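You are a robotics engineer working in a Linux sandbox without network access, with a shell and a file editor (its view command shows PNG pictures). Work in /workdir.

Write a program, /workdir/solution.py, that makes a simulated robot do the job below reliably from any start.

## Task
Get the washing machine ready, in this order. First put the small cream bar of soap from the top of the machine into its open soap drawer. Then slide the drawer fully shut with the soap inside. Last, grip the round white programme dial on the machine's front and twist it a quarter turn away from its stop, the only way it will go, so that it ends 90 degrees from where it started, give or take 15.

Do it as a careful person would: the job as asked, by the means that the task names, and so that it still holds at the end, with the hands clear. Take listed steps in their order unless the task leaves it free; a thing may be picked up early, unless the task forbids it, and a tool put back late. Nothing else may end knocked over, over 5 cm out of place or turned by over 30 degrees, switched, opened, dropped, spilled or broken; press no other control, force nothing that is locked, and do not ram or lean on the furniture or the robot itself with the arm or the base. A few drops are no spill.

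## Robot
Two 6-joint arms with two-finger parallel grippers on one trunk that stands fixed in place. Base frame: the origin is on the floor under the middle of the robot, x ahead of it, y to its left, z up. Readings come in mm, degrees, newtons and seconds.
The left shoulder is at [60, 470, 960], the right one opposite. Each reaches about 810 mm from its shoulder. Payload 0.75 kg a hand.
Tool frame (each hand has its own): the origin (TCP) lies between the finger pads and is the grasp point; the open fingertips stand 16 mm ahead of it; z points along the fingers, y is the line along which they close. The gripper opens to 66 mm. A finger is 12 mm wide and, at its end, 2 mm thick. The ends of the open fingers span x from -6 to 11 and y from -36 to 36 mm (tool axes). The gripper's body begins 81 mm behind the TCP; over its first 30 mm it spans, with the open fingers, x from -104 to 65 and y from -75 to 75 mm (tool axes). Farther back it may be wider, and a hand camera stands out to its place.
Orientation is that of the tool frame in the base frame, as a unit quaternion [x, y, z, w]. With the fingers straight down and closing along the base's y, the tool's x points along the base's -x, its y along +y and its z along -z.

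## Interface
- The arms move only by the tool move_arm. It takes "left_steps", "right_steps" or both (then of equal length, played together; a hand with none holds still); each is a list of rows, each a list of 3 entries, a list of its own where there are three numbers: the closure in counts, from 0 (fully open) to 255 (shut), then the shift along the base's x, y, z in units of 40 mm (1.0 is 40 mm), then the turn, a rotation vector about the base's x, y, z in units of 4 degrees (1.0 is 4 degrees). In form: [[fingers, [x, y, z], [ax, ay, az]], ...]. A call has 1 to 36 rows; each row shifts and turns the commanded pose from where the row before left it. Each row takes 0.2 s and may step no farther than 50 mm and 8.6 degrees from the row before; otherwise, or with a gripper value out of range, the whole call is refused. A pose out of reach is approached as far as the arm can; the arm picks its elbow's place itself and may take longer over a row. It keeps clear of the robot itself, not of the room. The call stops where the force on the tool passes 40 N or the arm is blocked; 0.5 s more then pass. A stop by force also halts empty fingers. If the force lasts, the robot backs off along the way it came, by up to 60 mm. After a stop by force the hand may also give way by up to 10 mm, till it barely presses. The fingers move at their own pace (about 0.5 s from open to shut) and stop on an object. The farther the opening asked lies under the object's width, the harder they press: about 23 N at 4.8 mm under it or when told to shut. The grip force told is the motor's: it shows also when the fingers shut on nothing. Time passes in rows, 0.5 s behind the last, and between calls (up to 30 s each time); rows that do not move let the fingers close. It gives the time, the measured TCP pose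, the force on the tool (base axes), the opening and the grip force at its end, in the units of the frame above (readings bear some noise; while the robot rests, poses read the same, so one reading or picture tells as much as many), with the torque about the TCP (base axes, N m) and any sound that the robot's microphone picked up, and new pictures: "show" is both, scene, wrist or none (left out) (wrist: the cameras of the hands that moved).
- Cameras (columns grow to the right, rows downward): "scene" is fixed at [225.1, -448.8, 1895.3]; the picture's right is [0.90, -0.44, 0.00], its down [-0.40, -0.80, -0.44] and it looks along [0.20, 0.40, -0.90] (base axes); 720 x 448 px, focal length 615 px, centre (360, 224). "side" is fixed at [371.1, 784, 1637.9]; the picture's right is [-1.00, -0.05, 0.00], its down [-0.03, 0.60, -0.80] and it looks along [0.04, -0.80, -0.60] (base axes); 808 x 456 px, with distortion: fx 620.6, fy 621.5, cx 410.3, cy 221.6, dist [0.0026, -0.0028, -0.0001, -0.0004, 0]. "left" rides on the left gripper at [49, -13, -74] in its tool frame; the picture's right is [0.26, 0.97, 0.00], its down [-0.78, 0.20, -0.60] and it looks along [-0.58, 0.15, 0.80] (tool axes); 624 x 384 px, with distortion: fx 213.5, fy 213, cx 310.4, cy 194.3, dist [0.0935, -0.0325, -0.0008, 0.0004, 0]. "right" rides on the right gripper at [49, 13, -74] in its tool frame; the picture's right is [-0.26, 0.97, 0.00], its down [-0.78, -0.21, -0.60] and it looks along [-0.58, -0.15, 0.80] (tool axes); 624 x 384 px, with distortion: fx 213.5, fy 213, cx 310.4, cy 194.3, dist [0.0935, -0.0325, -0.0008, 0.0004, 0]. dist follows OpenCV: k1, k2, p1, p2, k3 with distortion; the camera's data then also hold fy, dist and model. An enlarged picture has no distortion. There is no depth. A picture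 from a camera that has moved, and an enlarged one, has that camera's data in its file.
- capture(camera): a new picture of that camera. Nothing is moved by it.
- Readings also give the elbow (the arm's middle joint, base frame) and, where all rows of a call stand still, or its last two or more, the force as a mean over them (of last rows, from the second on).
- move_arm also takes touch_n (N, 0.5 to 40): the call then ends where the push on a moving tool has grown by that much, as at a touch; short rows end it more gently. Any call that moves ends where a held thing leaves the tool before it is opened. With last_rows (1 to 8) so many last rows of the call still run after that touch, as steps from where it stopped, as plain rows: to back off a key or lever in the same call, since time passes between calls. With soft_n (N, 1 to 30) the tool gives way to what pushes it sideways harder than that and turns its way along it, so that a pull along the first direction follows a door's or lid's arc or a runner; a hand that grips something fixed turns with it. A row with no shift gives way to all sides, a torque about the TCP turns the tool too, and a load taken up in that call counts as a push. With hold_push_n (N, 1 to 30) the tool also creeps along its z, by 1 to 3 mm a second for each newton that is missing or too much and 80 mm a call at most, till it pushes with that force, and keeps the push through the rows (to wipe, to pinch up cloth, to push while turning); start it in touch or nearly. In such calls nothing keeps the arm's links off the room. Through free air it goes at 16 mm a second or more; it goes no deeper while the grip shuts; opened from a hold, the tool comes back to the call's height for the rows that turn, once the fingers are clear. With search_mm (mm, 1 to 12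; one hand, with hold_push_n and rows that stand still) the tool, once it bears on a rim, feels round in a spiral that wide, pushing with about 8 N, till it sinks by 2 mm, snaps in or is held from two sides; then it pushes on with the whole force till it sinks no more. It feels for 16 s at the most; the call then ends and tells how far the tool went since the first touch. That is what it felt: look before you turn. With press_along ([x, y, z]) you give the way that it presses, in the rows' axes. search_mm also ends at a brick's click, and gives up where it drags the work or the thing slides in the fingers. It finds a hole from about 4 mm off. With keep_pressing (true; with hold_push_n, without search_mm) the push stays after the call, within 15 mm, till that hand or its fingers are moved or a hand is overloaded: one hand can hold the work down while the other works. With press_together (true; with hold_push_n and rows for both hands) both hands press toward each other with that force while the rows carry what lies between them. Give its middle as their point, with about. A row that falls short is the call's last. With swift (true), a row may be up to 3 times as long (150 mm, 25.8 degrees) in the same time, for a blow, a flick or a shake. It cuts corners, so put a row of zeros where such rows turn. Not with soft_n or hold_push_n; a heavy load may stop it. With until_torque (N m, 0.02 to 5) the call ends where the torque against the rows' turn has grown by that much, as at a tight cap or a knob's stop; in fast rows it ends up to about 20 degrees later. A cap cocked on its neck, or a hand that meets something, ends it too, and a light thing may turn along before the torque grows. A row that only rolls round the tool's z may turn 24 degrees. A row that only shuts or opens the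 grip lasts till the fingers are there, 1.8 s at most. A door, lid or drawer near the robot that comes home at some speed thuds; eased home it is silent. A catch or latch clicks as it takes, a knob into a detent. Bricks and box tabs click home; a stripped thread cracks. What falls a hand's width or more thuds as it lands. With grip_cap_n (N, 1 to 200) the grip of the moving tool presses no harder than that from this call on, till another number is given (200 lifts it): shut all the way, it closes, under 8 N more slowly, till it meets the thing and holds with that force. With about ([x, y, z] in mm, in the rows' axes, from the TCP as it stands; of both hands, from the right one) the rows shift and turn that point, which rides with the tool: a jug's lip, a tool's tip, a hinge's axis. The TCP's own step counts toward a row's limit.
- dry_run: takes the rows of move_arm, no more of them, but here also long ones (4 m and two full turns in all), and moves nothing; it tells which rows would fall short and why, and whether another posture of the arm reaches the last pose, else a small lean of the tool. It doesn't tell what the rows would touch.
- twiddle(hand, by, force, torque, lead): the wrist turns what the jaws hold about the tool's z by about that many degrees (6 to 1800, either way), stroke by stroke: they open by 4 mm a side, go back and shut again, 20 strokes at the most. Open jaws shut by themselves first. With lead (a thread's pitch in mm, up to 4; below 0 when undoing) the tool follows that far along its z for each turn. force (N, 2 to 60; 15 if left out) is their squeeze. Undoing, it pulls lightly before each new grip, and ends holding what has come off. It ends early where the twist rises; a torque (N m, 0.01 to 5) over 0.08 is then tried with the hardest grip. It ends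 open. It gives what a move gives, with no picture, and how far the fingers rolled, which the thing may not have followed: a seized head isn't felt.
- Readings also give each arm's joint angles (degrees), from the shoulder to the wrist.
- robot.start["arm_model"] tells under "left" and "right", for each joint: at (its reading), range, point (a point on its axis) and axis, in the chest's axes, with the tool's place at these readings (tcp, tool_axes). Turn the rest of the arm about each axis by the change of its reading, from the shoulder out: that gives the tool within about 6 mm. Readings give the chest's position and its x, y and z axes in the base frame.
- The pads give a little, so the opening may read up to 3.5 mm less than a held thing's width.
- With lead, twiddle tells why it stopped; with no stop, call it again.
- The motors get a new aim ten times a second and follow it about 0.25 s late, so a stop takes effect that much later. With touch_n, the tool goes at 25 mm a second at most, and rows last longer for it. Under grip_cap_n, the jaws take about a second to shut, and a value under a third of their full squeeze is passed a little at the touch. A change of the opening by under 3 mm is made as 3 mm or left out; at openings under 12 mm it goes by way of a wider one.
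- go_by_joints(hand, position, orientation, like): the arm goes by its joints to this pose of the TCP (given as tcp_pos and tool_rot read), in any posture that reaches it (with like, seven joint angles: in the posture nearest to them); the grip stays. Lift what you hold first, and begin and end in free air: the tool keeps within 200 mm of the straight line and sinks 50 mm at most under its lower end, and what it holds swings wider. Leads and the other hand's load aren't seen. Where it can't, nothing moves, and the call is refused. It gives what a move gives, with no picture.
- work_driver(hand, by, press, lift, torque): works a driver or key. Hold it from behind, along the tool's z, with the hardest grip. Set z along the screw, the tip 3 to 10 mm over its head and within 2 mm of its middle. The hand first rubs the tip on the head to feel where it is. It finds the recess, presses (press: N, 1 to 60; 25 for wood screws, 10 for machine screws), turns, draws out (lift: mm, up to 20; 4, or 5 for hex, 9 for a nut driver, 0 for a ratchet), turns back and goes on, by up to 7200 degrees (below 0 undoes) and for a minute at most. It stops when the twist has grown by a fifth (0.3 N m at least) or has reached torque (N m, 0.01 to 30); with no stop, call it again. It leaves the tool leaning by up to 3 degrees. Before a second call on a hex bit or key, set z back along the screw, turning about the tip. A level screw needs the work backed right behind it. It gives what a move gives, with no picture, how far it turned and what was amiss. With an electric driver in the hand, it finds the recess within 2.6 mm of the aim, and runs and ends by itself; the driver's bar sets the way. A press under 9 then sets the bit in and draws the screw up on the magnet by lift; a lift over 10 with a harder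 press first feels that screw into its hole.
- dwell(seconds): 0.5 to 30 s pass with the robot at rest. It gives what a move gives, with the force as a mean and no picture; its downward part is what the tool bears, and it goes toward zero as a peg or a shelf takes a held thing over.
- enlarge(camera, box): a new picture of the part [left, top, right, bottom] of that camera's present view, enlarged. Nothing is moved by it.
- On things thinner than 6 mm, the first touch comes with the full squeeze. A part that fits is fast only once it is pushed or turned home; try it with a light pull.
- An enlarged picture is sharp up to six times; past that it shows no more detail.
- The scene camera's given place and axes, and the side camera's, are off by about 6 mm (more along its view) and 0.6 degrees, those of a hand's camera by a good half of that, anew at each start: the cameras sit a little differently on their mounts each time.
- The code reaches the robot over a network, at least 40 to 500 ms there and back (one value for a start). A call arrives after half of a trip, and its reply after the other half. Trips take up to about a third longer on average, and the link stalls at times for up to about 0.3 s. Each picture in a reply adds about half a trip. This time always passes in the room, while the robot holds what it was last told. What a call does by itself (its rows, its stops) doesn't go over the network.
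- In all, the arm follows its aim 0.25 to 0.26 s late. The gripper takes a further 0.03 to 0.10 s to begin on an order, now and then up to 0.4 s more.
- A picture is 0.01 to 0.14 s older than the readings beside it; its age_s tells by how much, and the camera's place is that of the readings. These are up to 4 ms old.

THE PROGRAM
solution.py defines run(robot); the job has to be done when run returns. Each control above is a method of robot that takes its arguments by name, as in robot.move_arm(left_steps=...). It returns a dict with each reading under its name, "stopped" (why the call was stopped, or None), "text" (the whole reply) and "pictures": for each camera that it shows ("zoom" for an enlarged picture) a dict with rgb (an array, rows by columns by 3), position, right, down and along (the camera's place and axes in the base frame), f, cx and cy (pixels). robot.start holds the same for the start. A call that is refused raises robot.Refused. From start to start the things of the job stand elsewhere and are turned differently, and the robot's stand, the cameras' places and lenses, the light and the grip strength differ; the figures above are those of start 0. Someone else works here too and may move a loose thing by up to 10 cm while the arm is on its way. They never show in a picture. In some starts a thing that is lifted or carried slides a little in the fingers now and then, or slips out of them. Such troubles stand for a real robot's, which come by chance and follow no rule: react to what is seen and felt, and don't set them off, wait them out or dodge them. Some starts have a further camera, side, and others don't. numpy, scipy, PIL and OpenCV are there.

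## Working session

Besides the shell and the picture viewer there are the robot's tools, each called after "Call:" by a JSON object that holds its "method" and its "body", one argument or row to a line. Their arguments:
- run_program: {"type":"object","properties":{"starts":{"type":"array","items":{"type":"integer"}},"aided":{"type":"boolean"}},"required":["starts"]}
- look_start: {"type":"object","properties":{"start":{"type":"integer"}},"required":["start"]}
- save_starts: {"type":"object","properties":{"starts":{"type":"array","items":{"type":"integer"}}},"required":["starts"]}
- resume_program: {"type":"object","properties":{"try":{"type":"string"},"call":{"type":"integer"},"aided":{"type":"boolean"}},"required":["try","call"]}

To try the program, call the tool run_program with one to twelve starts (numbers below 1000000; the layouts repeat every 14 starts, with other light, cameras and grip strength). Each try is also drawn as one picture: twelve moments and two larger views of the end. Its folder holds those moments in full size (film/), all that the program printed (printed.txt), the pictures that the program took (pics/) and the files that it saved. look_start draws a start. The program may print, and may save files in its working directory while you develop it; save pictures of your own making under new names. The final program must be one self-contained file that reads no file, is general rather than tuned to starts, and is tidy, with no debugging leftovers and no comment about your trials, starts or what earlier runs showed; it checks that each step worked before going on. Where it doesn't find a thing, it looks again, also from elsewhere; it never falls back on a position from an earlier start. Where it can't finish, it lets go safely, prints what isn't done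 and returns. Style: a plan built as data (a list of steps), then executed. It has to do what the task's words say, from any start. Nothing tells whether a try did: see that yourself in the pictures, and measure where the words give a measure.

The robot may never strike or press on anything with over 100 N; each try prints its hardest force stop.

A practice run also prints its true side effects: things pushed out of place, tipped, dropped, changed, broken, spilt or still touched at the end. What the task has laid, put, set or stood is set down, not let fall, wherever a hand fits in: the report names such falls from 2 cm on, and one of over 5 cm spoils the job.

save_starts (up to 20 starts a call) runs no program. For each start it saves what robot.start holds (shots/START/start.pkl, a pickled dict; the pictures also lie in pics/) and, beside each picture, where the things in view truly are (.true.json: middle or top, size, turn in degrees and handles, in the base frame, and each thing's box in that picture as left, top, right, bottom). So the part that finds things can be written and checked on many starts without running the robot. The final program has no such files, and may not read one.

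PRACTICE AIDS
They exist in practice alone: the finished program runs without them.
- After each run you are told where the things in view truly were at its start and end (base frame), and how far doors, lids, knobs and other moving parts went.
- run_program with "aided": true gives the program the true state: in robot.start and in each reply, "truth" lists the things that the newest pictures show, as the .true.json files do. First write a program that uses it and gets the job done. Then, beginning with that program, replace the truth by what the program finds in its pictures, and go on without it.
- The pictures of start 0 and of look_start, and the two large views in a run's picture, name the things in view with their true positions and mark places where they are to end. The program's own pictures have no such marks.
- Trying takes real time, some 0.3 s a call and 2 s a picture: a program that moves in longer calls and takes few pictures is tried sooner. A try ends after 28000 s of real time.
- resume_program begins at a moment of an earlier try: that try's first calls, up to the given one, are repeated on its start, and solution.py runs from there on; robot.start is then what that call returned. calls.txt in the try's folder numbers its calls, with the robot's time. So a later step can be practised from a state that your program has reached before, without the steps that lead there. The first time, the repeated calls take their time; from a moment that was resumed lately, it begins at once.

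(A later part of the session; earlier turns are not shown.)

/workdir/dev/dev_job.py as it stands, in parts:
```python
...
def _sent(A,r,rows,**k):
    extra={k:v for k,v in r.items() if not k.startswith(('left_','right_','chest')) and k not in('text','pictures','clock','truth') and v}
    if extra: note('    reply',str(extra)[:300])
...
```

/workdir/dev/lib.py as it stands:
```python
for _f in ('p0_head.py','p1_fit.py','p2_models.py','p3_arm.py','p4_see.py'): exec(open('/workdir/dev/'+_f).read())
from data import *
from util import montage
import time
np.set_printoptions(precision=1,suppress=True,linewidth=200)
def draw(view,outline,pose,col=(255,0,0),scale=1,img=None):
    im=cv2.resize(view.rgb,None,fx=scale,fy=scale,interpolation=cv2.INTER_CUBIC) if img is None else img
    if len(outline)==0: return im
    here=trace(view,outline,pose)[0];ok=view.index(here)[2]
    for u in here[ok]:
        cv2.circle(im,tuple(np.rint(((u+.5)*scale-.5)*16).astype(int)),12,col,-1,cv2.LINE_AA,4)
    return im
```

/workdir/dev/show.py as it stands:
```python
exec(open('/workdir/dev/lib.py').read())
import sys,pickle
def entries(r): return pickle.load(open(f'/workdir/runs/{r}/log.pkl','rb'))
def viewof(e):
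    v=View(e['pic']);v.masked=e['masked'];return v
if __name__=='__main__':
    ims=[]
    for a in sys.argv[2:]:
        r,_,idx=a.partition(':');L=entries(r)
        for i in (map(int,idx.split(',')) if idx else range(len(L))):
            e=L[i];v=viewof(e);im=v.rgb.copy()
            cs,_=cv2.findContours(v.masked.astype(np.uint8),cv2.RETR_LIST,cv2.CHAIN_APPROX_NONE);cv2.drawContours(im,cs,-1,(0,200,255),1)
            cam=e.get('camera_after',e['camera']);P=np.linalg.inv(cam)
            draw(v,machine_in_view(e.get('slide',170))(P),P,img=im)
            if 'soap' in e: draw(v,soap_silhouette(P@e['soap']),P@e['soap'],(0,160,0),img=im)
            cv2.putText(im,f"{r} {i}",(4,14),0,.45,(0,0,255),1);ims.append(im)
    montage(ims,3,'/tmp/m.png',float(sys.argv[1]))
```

```bash
cd /workdir/dev; cat ../runs/010_start2/dev.txt | sed 's/array//g; s/np.float64//g; s/  */ /g' | cut -c1-190; python3 show.py 0.7 010_start2
```

```text
 reply {"left joints allow a turn about the tool's z of": [150.0, -190.0]}
 reply {"right joints allow a turn about the tool's z of": [220.0, -120.0]}
 find_slide ((170.0), (0.5655236185999345))
 obstacles [[165.0, 238.0, 42.0]]
 reply {"right joints allow a turn about the tool's z of": [220.0, -120.0]}
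 reply {"right joints allow a turn about the tool's z of": [160.0, -180.0]}
 drive [ -60. -30. 1020.] err [ -1.1 6. -10. ] 0.7 deg q [29. 24. 66. -4. 76. 14.] F [-16. -10. -5.] st 538 t 18.6 
look 0 find_soap/take_soap hand [ -61.1 -24. 1010. ] gap 65.9 mount [-0.3 -2.9 6.3]
 locate True [ 5.5 5.3 -1.4 2.3 1.7 -3. ] sup 0.76 n 253
 spot (([ 86.7, -72.2]), (-46.1), ([ 0.7, -0. , -0.1])) lastfit 0.96 n 60 true (([ 85., -72., 860.]), -46.0, 0)
 touch take pitch 42 st 577 room 161
 reply {"right joints allow a turn about the tool's z of": [90.0, -260.0]}
 drive [ 25.8 -8.9 965.8] err [-2.4 -1.2 -2.4] 0.7 deg q [ 38. 48. 44. -45. 83. 84.] F [-10. -8. 1.] st 583 t 25.2 
look 1 see_soap_again/close_in hand [ 23.3 -10.1 963.5] gap 65.9 mount [-0.4 -2.8 6.3]
 spot (([ 83. , -68.2]), (-45.1), ([-4.5, -1. , -1. ])) lastfit 0.97 n 70 true (([ 85., -72., 860.]), -46.0, 0)
 touch take pitch 42 st 575 room 160
 reply {"right joints allow a turn about the tool's z of": [80.0, -260.0]}
 drive [ 45.4 -30.6 907.2] err [ 1.3 -0.3 -3.6] 0.6 deg q [ 34. 51. 48. -43. 75. 86.] F [3. 3. 6.] st 574 t 29.1 
look 2 see_soap_again/close_in hand [ 46.7 -30.9 903.6] gap 65.9 mount [-0.4 -2.8 6.3]
 spot (([ 83.2, -67.4]), (-44.7), ([1.5, 0.4, 0.2])) lastfit 0.92 n 63 true (([ 85., -72., 860.]), -46.0, 0)
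 reply {"right joints allow a turn about the tool's z of": [80.0, -260.0]}
 drive [ 68.3 -52.6 871.5] err [-0.6 0.7 1.8] 0.5 deg q [ 32. 54. 49. -46. 69. 87.] F [1. 2. 5.] st 575 t 33.4 
look 3 see_soap_again/close_in hand [ 67.6 -51.9 873.3] gap 65.9 mount [-0.4 -2.8 6.3]
 spot (([ 82.9, -65.7]), (-43.6), ([-0.3, 0.1, 0.2])) lastfit 0.82 n 55 true (([ 85., -72., 860.]), -46.0, 0)
 reply {"right joints allow a turn about the tool's z of": [80.0, -260.0]}
 reply {"right joints allow a turn about the tool's z of": [80.0, -260.0]}
 grip [-7.1 0. 21.6] ang 47.5 gap 47.0 33.3
 reply {"right joints allow a turn about the tool's z of": [90.0, -260.0]}
 drive [ 56.3 -40.4 904.6] err [-0. -0.5 -1.8] 0.6 deg q [ 33. 51. 48. -45. 73. 85.] F [16. 10. -5.] st 574 t 40.1 
 reply {"right joints allow a turn about the tool's z of": [180.0, -170.0]}
 drive [ 45. 0. 940.] err [-2.5 -2.2 -2.7] 0.8 deg q [24. 35. 67. 0. 47. -4.] F [20. 10. -1.] st 538 t 44.2 
 reply {"right joints allow a turn about the tool's z of": [180.0, -170.0]}
 reply {"right joints allow a turn about the tool's z of": [40.0, -300.0]}
 drive [ 45. 15. 945.] err [ 1.4 1.4 -2.4] 1.2 deg q [ 20. 44. 49. 21. 65. 132.] F [-25. -7. -4.] st 570 t 51.5 
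 reply {"right joints allow a turn about the tool's z of": [40.0, -300.0]}
 reply {"right joints allow a turn about the tool's z of": [70.0, -280.0]}
 drive [-75. 130. 915.] err [-1.6 -2.8 -4.2] 0.8 deg q [ 34. 34. 74. 28. 50. 105.] F [18. 12. -2.] st 522 t 55.3 
look 4 look_past_soap/g hand [-76.6 127.2 910.8] gap 47.0 mount [-0.4 -2.8 6.3]
 locate True [11.1 2.8 2.3 1.7 4. -2.7] sup 0.86 n 149
 hold [-7.3 -0.1 20.4] ang 47.8 soap est [-68.5 129.6 897. ] true (([-67., 131., 898.]), -90.0, 74)
 reply {"right joints allow a turn about the tool's z of": [60.0, -290.0]}
 drive [-84.7 215.3 897.1] err [-0. 2.9 6.1] 0.8 deg q [ 43. 44. 59. 21. 48. 116.] F [-16. -16. -0.] st 552 t 59.4 
 reply {"right joints allow a turn about the tool's z of": [60.0, -290.0]}
 drive [-84.7 215.3 897.1] err [-2.8 -0.4 -4. ] 0.4 deg q [ 43. 44. 61. 21. 47. 116.] F [3. 4. 5.] st 552 t 60.8 
look 5 look_past_soap/g hand [-87.5 214.9 893. ] gap 47.0 mount [-0.4 -2.8 6.3]
 locate True [11.8 1. 1.5 1.3 4.1 -2.9] sup 0.80 n 147
 hold [-7.2 0.2 20.5] ang 48.2 soap est [-83.1 218. 871.3] true (([-82., 220., 871.]), -90.0, 74)
 reply {"right joints allow a turn about the tool's z of": [50.0, -290.0]}
 drive [-84.7 215.3 839.4] err [-1.1 -0. 0.7] 0.2 deg q [ 45. 50. 59. 14. 45. 120.] F [-14. -15. 2.] st 555 t 64.9 
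look 6 look_past_soap/g hand [-85.8 215.3 840.1] gap 47.0 mount [-0.4 -2.8 6.3]
 locate True [11.7 0.6 0.7 1.1 3.8 -3.2] sup 0.76 n 117
 hold [-6.2 0. 21.2] ang 50.3 soap est [-82. 218.9 817.9] true (([-80., 219., 818.]), -90.0, 69)
 reply {"right joints allow a turn about the tool's z of": [50.0, -290.0]}
 drive [-84.7 215.3 804.3] err [-1.4 -0. -0. ] 0.5 deg q [ 45. 53. 59. 14. 42. 120.] F [-13. -13. 3.] st 555 t 69.4 
 reply {"right joints allow a turn about the tool's z of": [50.0, -290.0]}
 reply {"right joints allow a turn about the tool's z of": [50.0, -290.0]}
 drive [-84.7 215.3 897.4] err [-1.3 0.4 -3.7] 0.8 deg q [ 44. 46. 57. 18. 51. 119.] F [-2. -0. -8.] st 558 t 74.3 
 reply {"right joints allow a turn about the tool's z of": [50.0, -290.0]}
look 7 stow_soap/run hand [-85.7 215.9 894.6] gap 65.9 mount [-0.4 -2.8 6.3]
 locate True [12.3 1.2 1. 1.1 4.2 -3. ] sup 0.77 n 165
 find_slide ((169.0), (0.4897547694721491))
 drawer True 169.0 true 170.0 (([-79., 222., 751.]), -90.0, 0)
 cream 795
 reply {"right joints allow a turn about the tool's z of": [130.0, -220.0]}
 drive [-196. 140. 886.] err [-1.1 1.9 2.3] 0.8 deg q [55. 32. 77. -8. 65. 44.] F [12. 15. -3.] st 508 t 82.6 
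look 8 shut_drawer/run hand [-197.1 141.9 888.3] gap 65.9 mount [-0.4 -2.8 6.3]
 locate True [15. 1.1 -1.4 0.3 2.5 -4.2] sup 0.68 n 186
 find_slide ((165.0), (0.375639444218801))
 drawer True 165.0 true 170.0 (([-79., 222., 751.]), -90.0, 0)
 reply {"right joints allow a turn about the tool's z of": [130.0, -220.0]}
 reply {"right joints allow a turn about the tool's z of": [130.0, -210.0]}
 drive [-192. 140. 851.] err [-0.6 -1.4 -0.8] 0.4 deg q [54. 34. 81. -7. 59. 43.] F [1. 3. 5.] st 500 t 88.1 
 reply {"right joints allow a turn about the tool's z of": [130.0, -220.0]}
 drive [-192. 140. 806.] err [ 1.1 -0.8 0. ] 0.3 deg q [54. 39. 82. -8. 53. 44.] F [-1. 0. 4.] st 494 t 90.4 
 reply {"right joints allow a turn about the tool's z of": [60.0, -290.0]}
 drive [-43. 140. 806.] err [-3.7 1.9 -3.2] 0.6 deg q [ 50. 46. 87. -92. 29. 115.] F [-11. -11. 6.] st 480 t 96.1 
 reply {"right joints allow a turn about the tool's z of": [60.0, -290.0]}
 drive [-81.7 140. 826. ] err [ 3.8 -2.3 0.9] 0.4 deg q [ 53. 40. 94. -91. 31. 116.] F [10. 11. -8.] st 456 t 98.0 
 reply {"right joints allow a turn about the tool's z of": [60.0, -290.0]}
look 9 shut_drawer/run hand [-78.6 136.8 827.3] gap 65.9 mount [-0.4 -2.8 6.3]
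 locate True [18.2 -7.9 -1.2 1.7 1.3 -4.2] sup 0.90 n 46
 find_slide ((30.0), (0.290064873916931))
 drawer True 30.0 true 23.5 (([ 67., 222., 751.]), -90.0, 0)
 reply {"right joints allow a turn about the tool's z of": [60.0, -290.0]}
 reply {"right joints allow a turn about the tool's z of": [60.0, -280.0]}
 drive [-55. 140. 806.] err [ 1.6 -1.3 -0.2] 0.2 deg q [ 52. 46. 86. -85. 30. 108.] F [-10. -12. 6.] st 482 t 105.0 
 reply {'stopped': 'stopped in row 13 (right hand): the force on the tool passed its limit at 43 N (the readings are from after the stop); the commanded pose is now the measured one', "right
 drive [ -9. 140. 806.] err [-10.9 1.4 -4.6] 1.7 deg q [ 50. 51. 82. -103. 33. 123.] F [ 4. 6. -3.] st 498 t 108.3 stopped in row 13 (right hand): the force on the tool passed its limit at 4
 reply {"right joints allow a turn about the tool's z of": [50.0, -300.0], 'stops so far': '1, the hardest at 43 N'}
 drive [-54.9 140. 826. ] err [-0.4 -2.4 -0.3] 0.8 deg q [ 53. 44. 90. -102. 35. 124.] F [11. 11. -9.] st 469 t 110.2 
 reply {"right joints allow a turn about the tool's z of": [50.0, -300.0], 'stops so far': '1, the hardest at 43 N'}
look 10 shut_drawer/run hand [-55.5 137.2 826.2] gap 65.7 mount [-0.4 -2.8 6.3]
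 locate False [18.2 -7.9 -1.2 1.7 1.3 -4.2] sup 0.71 n 40
 drawer False 4.947637677246004 true -0.0 (([ 91., 222., 751.]), -90.0, 0)
 reply {"right joints allow a turn about the tool's z of": [50.0, -300.0], 'stops so far': '1, the hardest at 43 N'}
 reply {"right joints allow a turn about the tool's z of": [50.0, -300.0], 'stops so far': '1, the hardest at 43 N'}
 drive [-29.9 140. 806. ] err [1.6 0.3 0.3] 0.5 deg q [ 50. 49. 84. -105. 33. 125.] F [-10. -10. 8.] st 487 t 116.9 
 reply {'stopped': 'stopped in row 6 (right hand): the force on the tool passed its limit at 40 N (the readings are from after the stop); the commanded pose is now the measured one', "right 
 drive [ -3. 140. 806.] err [-17.4 4.4 -2.2] 1.0 deg q [ 50. 51. 82. -105. 33. 125.] F [ 6. 7. -2.] st 502 t 118.8 stopped in row 6 (right hand): the force on the tool passed its limit at 40
 reply {"right joints allow a turn about the tool's z of": [50.0, -300.0], 'stops so far': '2, the hardest at 43 N'}
 drive [-55.4 140. 826. ] err [ 1.3 -4.8 -3.2] 1.0 deg q [ 52. 44. 90. -102. 35. 124.] F [10. 10. -9.] st 469 t 120.7 
 reply {"right joints allow a turn about the tool's z of": [50.0, -300.0], 'stops so far': '2, the hardest at 43 N'}
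look 11 shut_drawer/run hand [-54.4 134.8 823.3] gap 65.9 mount [-0.4 -2.8 6.3]
 locate True [ 19.6 -14.1 -1.5 2.8 -0. -3.5] sup 0.67 n 41
 find_slide ((2.0), (0.24264525252724756))
 drawer True 2.0 true -0.0 (([ 91., 222., 751.]), -90.0, 0)
 reply {"right joints allow a turn about the tool's z of": [50.0, -300.0], 'stops so far': '2, the hardest at 43 N'}
 reply {"right joints allow a turn about the tool's z of": [50.0, -290.0], 'stops so far': '2, the hardest at 43 N'}
 drive [-27. 140. 806.] err [-1.4 0.3 0.6] 0.3 deg q [ 51. 50. 82. -100. 34. 120.] F [-10. -11. 6.] st 495 t 127.7 
 reply {'stopped': 'stopped in row 6 (right hand): the force on the tool passed its limit at 40 N (the readings are from after the stop); the commanded pose is now the measured one', "right 
 drive [ 5. 140. 806.] err [-23.5 5. -0.5] 1.0 deg q [ 51. 52. 79. -97. 33. 117.] F [ 3. 5. -1.] st 515 t 129.6 stopped in row 6 (right hand): the force on the tool passed its limit at 40 N 
 reply {"right joints allow a turn about the tool's z of": [50.0, -290.0], 'stops so far': '3, the hardest at 43 N'}
 drive [-53.5 140. 826. ] err [ 3.1 -3.3 -1.8] 0.2 deg q [ 53. 45. 87. -98. 35. 119.] F [ 11. 11. -10.] st 477 t 131.5 
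 reply {"right joints allow a turn about the tool's z of": [50.0, -290.0], 'stops so far': '3, the hardest at 43 N'}
look 12 shut_drawer/run hand [-51.5 136.3 824.6] gap 65.8 mount [-0.4 -2.8 6.3]
 locate False [ 19.6 -14.1 -1.5 2.8 -0. -3.5] sup 0.54 n 34
 drawer False 3.5299101626968366 true -0.0 (([ 91., 222., 751.]), -90.0, 0)
```

View /tmp/m.png

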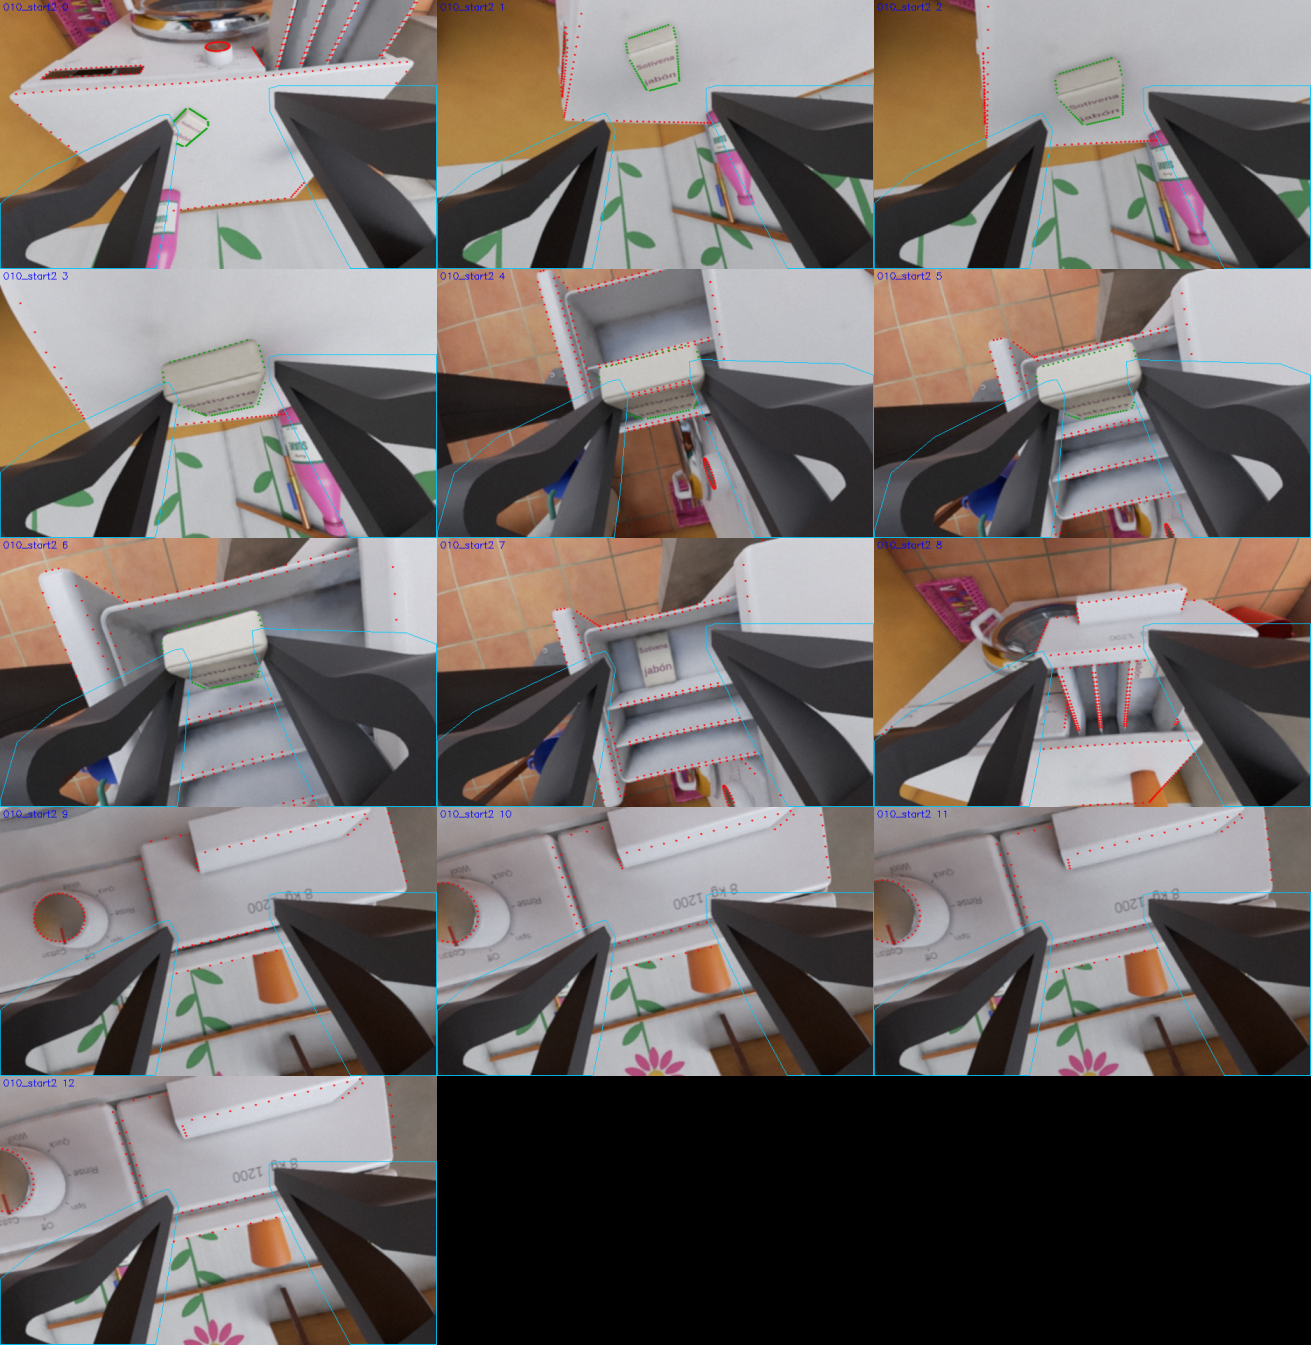

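```bash
cd /workdir/dev; sed -i "s/and k not in('text','pictures','clock','truth') and v}/and k not in('text','pictures','clock','truth','stops so far','stopped') and 'allow a turn' not in k and v}/" dev_job.py; cat > lg.sh <<'E'
#!/bin/bash
grep -v "reply {\"[a-z]* joints allow a turn about the tool's z of\": [^,]*, [^,]*\(, 'stops so far.*\)\?}$" /workdir/runs/$1/dev.txt | sed 's/array//g; s/np.float64//g; s/  */ /g; s/\[ /[/g; s/\. / /g' | cut -c1-${2:-170}
E
chmod +x lg.sh; ./lg.sh 010_start4 | grep -v "^look"; python3 - <<'E'
from show import *
print(len(entries('010_start4')))
E
python3 show.py 0.7 010_start4:9,10,11,12,13,14,15,16
```

```text
 find_slide ((170.0), (0.7296882743653043))
 obstacles [[52.0, 178.0, 42.0], [357.0, -183.0, 42.0], [480.0, -196.0, 42.0]]
 drive [-60 -30 1020.] err [1.7 0 -7.4] 0.9 deg q [41 12 84 -6 72 27.] F [-10 -10 -3.] st 487 t 14.4 
 locate True [-1.2 11.8 -1.3 1.3 0.1 0.2] sup 0.82 n 263
 spot (([117.6, -101.7]), (79.7), ([0.3, -0 , -0.1])) lastfit 0.55 n 51 true (([114., -101., 860.]), 79.0, 0)
 touch take pitch 36 st 524 room 128
 drive [103.4 -180.2 972.4] err [-2.4 -1.5 -4 ] 1.0 deg q [2 31 69 35 75 -85.] F [-20 1 -3.] st 534 t 22.0 
 spot (([105.6, -97.8]), (79.3), ([2.8, 1.5, -0.9])) lastfit 0.98 n 74 true (([114., -101., 860.]), 79.0, 0)
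 touch take pitch 36 st 515 room 141
 drive [96.4 -146.1 910.3] err [2.4 0.3 -0.9] 0.7 deg q [6 34 75 36 64 -87.] F [2 -1 5.] st 514 t 25.2 
 spot (([105 , -98.5]), (79.5), ([0.9, -0.5, 0.2])) lastfit 0.95 n 68 true (([114., -101., 860.]), 79.0, 0)
 drive [101.2 -119.2 871.5] err [0.1 0.3 1.6] 0.5 deg q [9 38 75 37 59 -88.] F [2 -0 5.] st 514 t 28.5 
 spot (([105.1, -98.9]), (79.7), ([0.1, -0.2, 0 ])) lastfit 0.88 n 60 true (([114., -101., 860.]), 79.0, 0)
 grip [-8.7 -0 21.7] ang 54.4 gap 47.1 25.2
 drive [97.9 -132.3 907.9] err [-2.5 -0.4 -0.8] 0.8 deg q [7 35 75 36 64 -86.] F [4 1 -8.] st 515 t 34.0 
 drive [45 0 940.] err [-1.8 0.5 -0.9] 0.7 deg q [36 24 86 -10 41 16.] F [16 11 -2.] st 481 t 38.4 
 drive [45 15 945.] err [0.4 0.4 -1.7] 0.5 deg q [29 27 79 20 49 140.] F [-10 -4 0.] st 501 t 45.2 
 drive [-75 130 915.] err [0.3 -1.6 1.7] 0.5 deg q [46 26 88 23 40 119.] F [14 14 -3.] st 476 t 48.3 
 locate True [2.6 10.9 1 1.6 0.5 -0.4] sup 0.87 n 151
 hold [-8.4 -0.2 23.5] ang 44.8 soap est [-67.2 132.9 891.1] true (([-63., 134., 883.]), 89.0, 74)
 drive [-84.7 215.3 900.3] err [-1.2 1.3 -2.3] 0.3 deg q [54 38 71 16 41 131.] F [-11 -17 -1.] st 526 t 51.5 
 locate True [1.7 10.3 1.2 1.6 0.4 -0.3] sup 0.81 n 150
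 hold [-8.1 -0.5 23.9] ang 44.8 soap est [-82.9 222.1 874.1] true (([-78., 223., 865.]), -90.0, 75)
 drive [-84.7 215.3 842.9] err [-1.1 -0.8 0 ] 0.3 deg q [55 44 68 10 42 136.] F [-8 -13 3.] st 533 t 54.6 
 locate True [1.4 10.1 0.7 1.7 0.3 -0.3] sup 0.77 n 129
 hold [-8.5 -0.8 23.9] ang 44.6 soap est [-82.6 217.6 817.5] true (([-78., 218., 809.]), -90.0, 69)
 drive [-84.7 215.3 808.1] err [2.2 3.6 8.7] 1.2 deg q [56 47 68 9 39 137.] F [-9 -15 9.] st 533 t 58.1 
 drive [-84.7 215.3 808.1] err [2.3 3.6 8.3] 1.4 deg q [56 47 68 10 38 136.] F [0 0 12.] st 533 t 59.7 
 drive [-84.7 215.3 900.9] err [-1.5 -3.2 -17.6] 2.5 deg q [54 41 67 12 47 135.] F [-0 1 -9.] st 535 t 64.1 
 drive [-84.7 215.3 900.9] err [-0.4 -0.3 -0.8] 0.3 deg q [55 39 68 12 45 135.] F [12 16 -4.] st 535 t 65.5 
 locate True [1.9 10.6 0.9 1.6 0.5 -0.3] sup 0.83 n 167
 find_slide ((170.0), (0.5411479823598572))
 drawer True 170.0 true 170.8 (([-86., 227., 751.]), 88.0, 0)
 cream 321
 drive [-197 140 886.] err [1.8 0.8 3.2] 0.4 deg q [66 32 77 -6 69 57.] F [9 17 -5.] st 507 t 72.5 
 locate True [4.9 10.6 -1 0.6 1.6 -0.2] sup 0.74 n 158
 find_slide ((167.0), (0.4780496814928934))
 drawer True 167.0 true 170.8 (([-86., 227., 751.]), 88.0, 0)
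 drive [-194 140 851.] err [-1.2 -2.3 -6.5] 0.8 deg q [66 34 83 -7 61 59.] F [2 2 5.] st 493 t 77.1 
 drive [-194 140 851.] err [0.2 3.1 2.9] 0.8 deg q [67 33 82 -8 61 60.] F [1 1 -8.] st 493 t 78.3 
 drive [-194 140 806.] err [-1.1 -3.4 -2.9] 0.3 deg q [66 37 85 -8 54 60.] F [1 2 6.] st 487 t 80.2 
 drive [-43 140 806.] err [-6.7 1.8 -5.5] 1.5 deg q [64 45 89 -80 41 115.] F [-9 -13 6.] st 471 t 85.7 
 drive [-84.7 140 826 ] err [6.3 -1.4 7.7] 1.1 deg q [67 38 94 -77 43 114.] F [8 14 -9.] st 455 t 87.2 
 locate True [3.9 4.6 -4.6 -0.4 1.8 -0.3] sup 0.91 n 46
 find_slide ((36.0), (0.3567985103861662))
 drawer True 36.0 true 35.1 (([50., 227., 751.]), 88.0, 0)
 drive [-61 140 806.] err [0.9 -1 -3.8] 0.4 deg q [65 44 90 -77 41 114.] F [-7 -11 6.] st 469 t 92.9 
 reply {"right joints allow a turn about the tool's z of": [40.0, -300.0], 'heard': 'click'}
 drive [-9 140 806.] err [-7.6 2.4 -4.4] 0.8 deg q [62 49 86 -97 44 129.] F [-17 -14 9.] st 482 t 96.3 ['heard: click']
 drive [-51.6 140 826 ] err [6.6 -1.4 2.2] 0.6 deg q [65 44 92 -94 47 129.] F [8 13 -10.] st 462 t 97.9 
 locate False [3.9 4.6 -4.6 -0.4 1.8 -0.3] sup 0.70 n 35
 drawer False 1.5958360147420123 true -0.0 (([85., 227., 751.]), 88.0, 0)
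 drive [-26.6 140 806 ] err [3 0.1 2.5] 0.6 deg q [63 48 88 -97 46 129.] F [-8 -12 7.] st 475 t 103.3 
 drive [-3 140 806.] err [-13.3 7.3 -2.5] 1.6 deg q [62 49 86 -97 44 128.] F [-24 -21 11.] st 485 t 105.5 
 drive [-51.3 140 826 ] err [11.9 -7 2.4] 1.7 deg q [64 44 91 -94 48 129.] F [8 13 -10.] st 462 t 107.1 
 drive [-51.3 140 826 ] err [-0.3 0.2 0.6] 0.1 deg q [66 44 92 -94 48 129.] F [6 15 -9.] st 462 t 108.5 
 locate False [3.9 4.6 -4.6 -0.4 1.8 -0.3] sup 0.71 n 37
 drawer False 1.2840373199139137 true -0.0 (([85., 227., 751.]), 88.0, 0)
 drive [-26.3 140 806 ] err [3.3 -0 0.2] 0.2 deg q [63 48 88 -97 45 130.] F [-7 -12 7.] st 475 t 113.8 
 reply {'stopped': 'stopped in row 8 (right hand): the force on the tool passed its limit at 40 N (the readings are from after the stop); the commanded pose is now the me
 drive [5 140 806.] err [-22.6 10 -3.2] 1.4 deg q [62 50 85 -96 44 128.] F [3 8 -1.] st 489 t 116.0 stopped in row 8 (right hand): the force on the tool passed its limit 
 drive [-52.6 140 826 ] err [1.2 -4.8 -2.7] 0.6 deg q [66 44 93 -94 48 129.] F [8 13 -10.] st 461 t 117.5 
 locate True [4 -0.6 -5.3 0 1.1 -0.1] sup 0.65 n 42
 find_slide ((0.0), (0.2567276048194787))
 drawer True 0.0 true -0.0 (([85., 227., 751.]), 88.0, 0)
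 drive [-69.8 -0 808.5] err [1.4 2.3 6.3] 1.5 deg q [61 32 117 -96 48 -38.] F [5 10 -11.] st 364 t 128.2 
 drive [-69.8 -0 808.5] err [-0.6 -0.1 -2.2] 0.4 deg q [61 34 117 -98 49 -34.] F [2 2 5.] st 364 t 129.4 
 locate True [1.6 6.8 -3 -0.6 -0.5 -1.9] sup 0.71 n 103
 dial -1.734460571867885 true 0.0
 drive [-52.2 -0 776.3] err [-2.3 3.9 -0.4] 1.9 deg q [60 46 116 -118 64 -14.] F [-4 -6 8.] st 370 t 132.1 
 locate True [5.3 4.3 -3.5 -0.6 0.4 -2.7] sup 0.77 n 80
 dial -1.115705884388717 true 0.0
 drive [-38.2 -0 776.3] err [-1.5 0 0.2] 0.1 deg q [59 47 115 -119 65 -16.] F [-4 -6 8.] st 376 t 134.5 
 drive [-20.2 -0 776.3] err [-0.5 -0.4 -3.2] 0.2 deg q [56 49 112 -121 64 -17.] F [-7 -6 9.] st 385 t 136.3 
 drive [-20.2 -0 776.3] err [1.2 -0.9 2.5] 0.8 deg q [56 48 112 -119 63 -18.] F [1 3 -11.] st 385 t 137.5 
 reply {"right joints allow a turn about the tool's z of": [80.0, -260.0], 'heard': 'click, click', 'stops so far': '1, the hardest at 40 N'}
 drive [-19.1 -4.6 778.8] err [-3.4 2.4 -4.2] 2.6 deg q [49 56 118 -152 85 89.] F [7 2 2.] st 366 t 146.1 ['heard: click, click']
 drive [-54.6 -2.1 777.4] err [1.1 -6.2 1.7] 0.9 deg q [53 56 122 -147 90 92.] F [5 4 -14.] st 346 t 149.4 
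 drive [-52.2 -0 776.3] err [1 0.8 -1.1] 1.5 deg q [61 47 115 -115 66 -17.] F [-0 -3 -7.] st 369 t 153.8 
 locate True [4.1 3.9 -3.4 -0.7 -0.1 -1.5] sup 0.70 n 80
 dial 90.94826033836483 true 89.3
 drive [-110 -30 960.] err [2.7 -3.4 -3.3] 4.4 deg q [53 1 115 -33 46 -118.] F [8 12 -1.] st 363 t 159.1 
16Traceback (most recent call last):
  File "/workdir/dev/show.py", line 11, in <module>
    e=L[i];v=viewof(e);im=v.rgb.copy()
      ~^^^
IndexError: list index out of range
```

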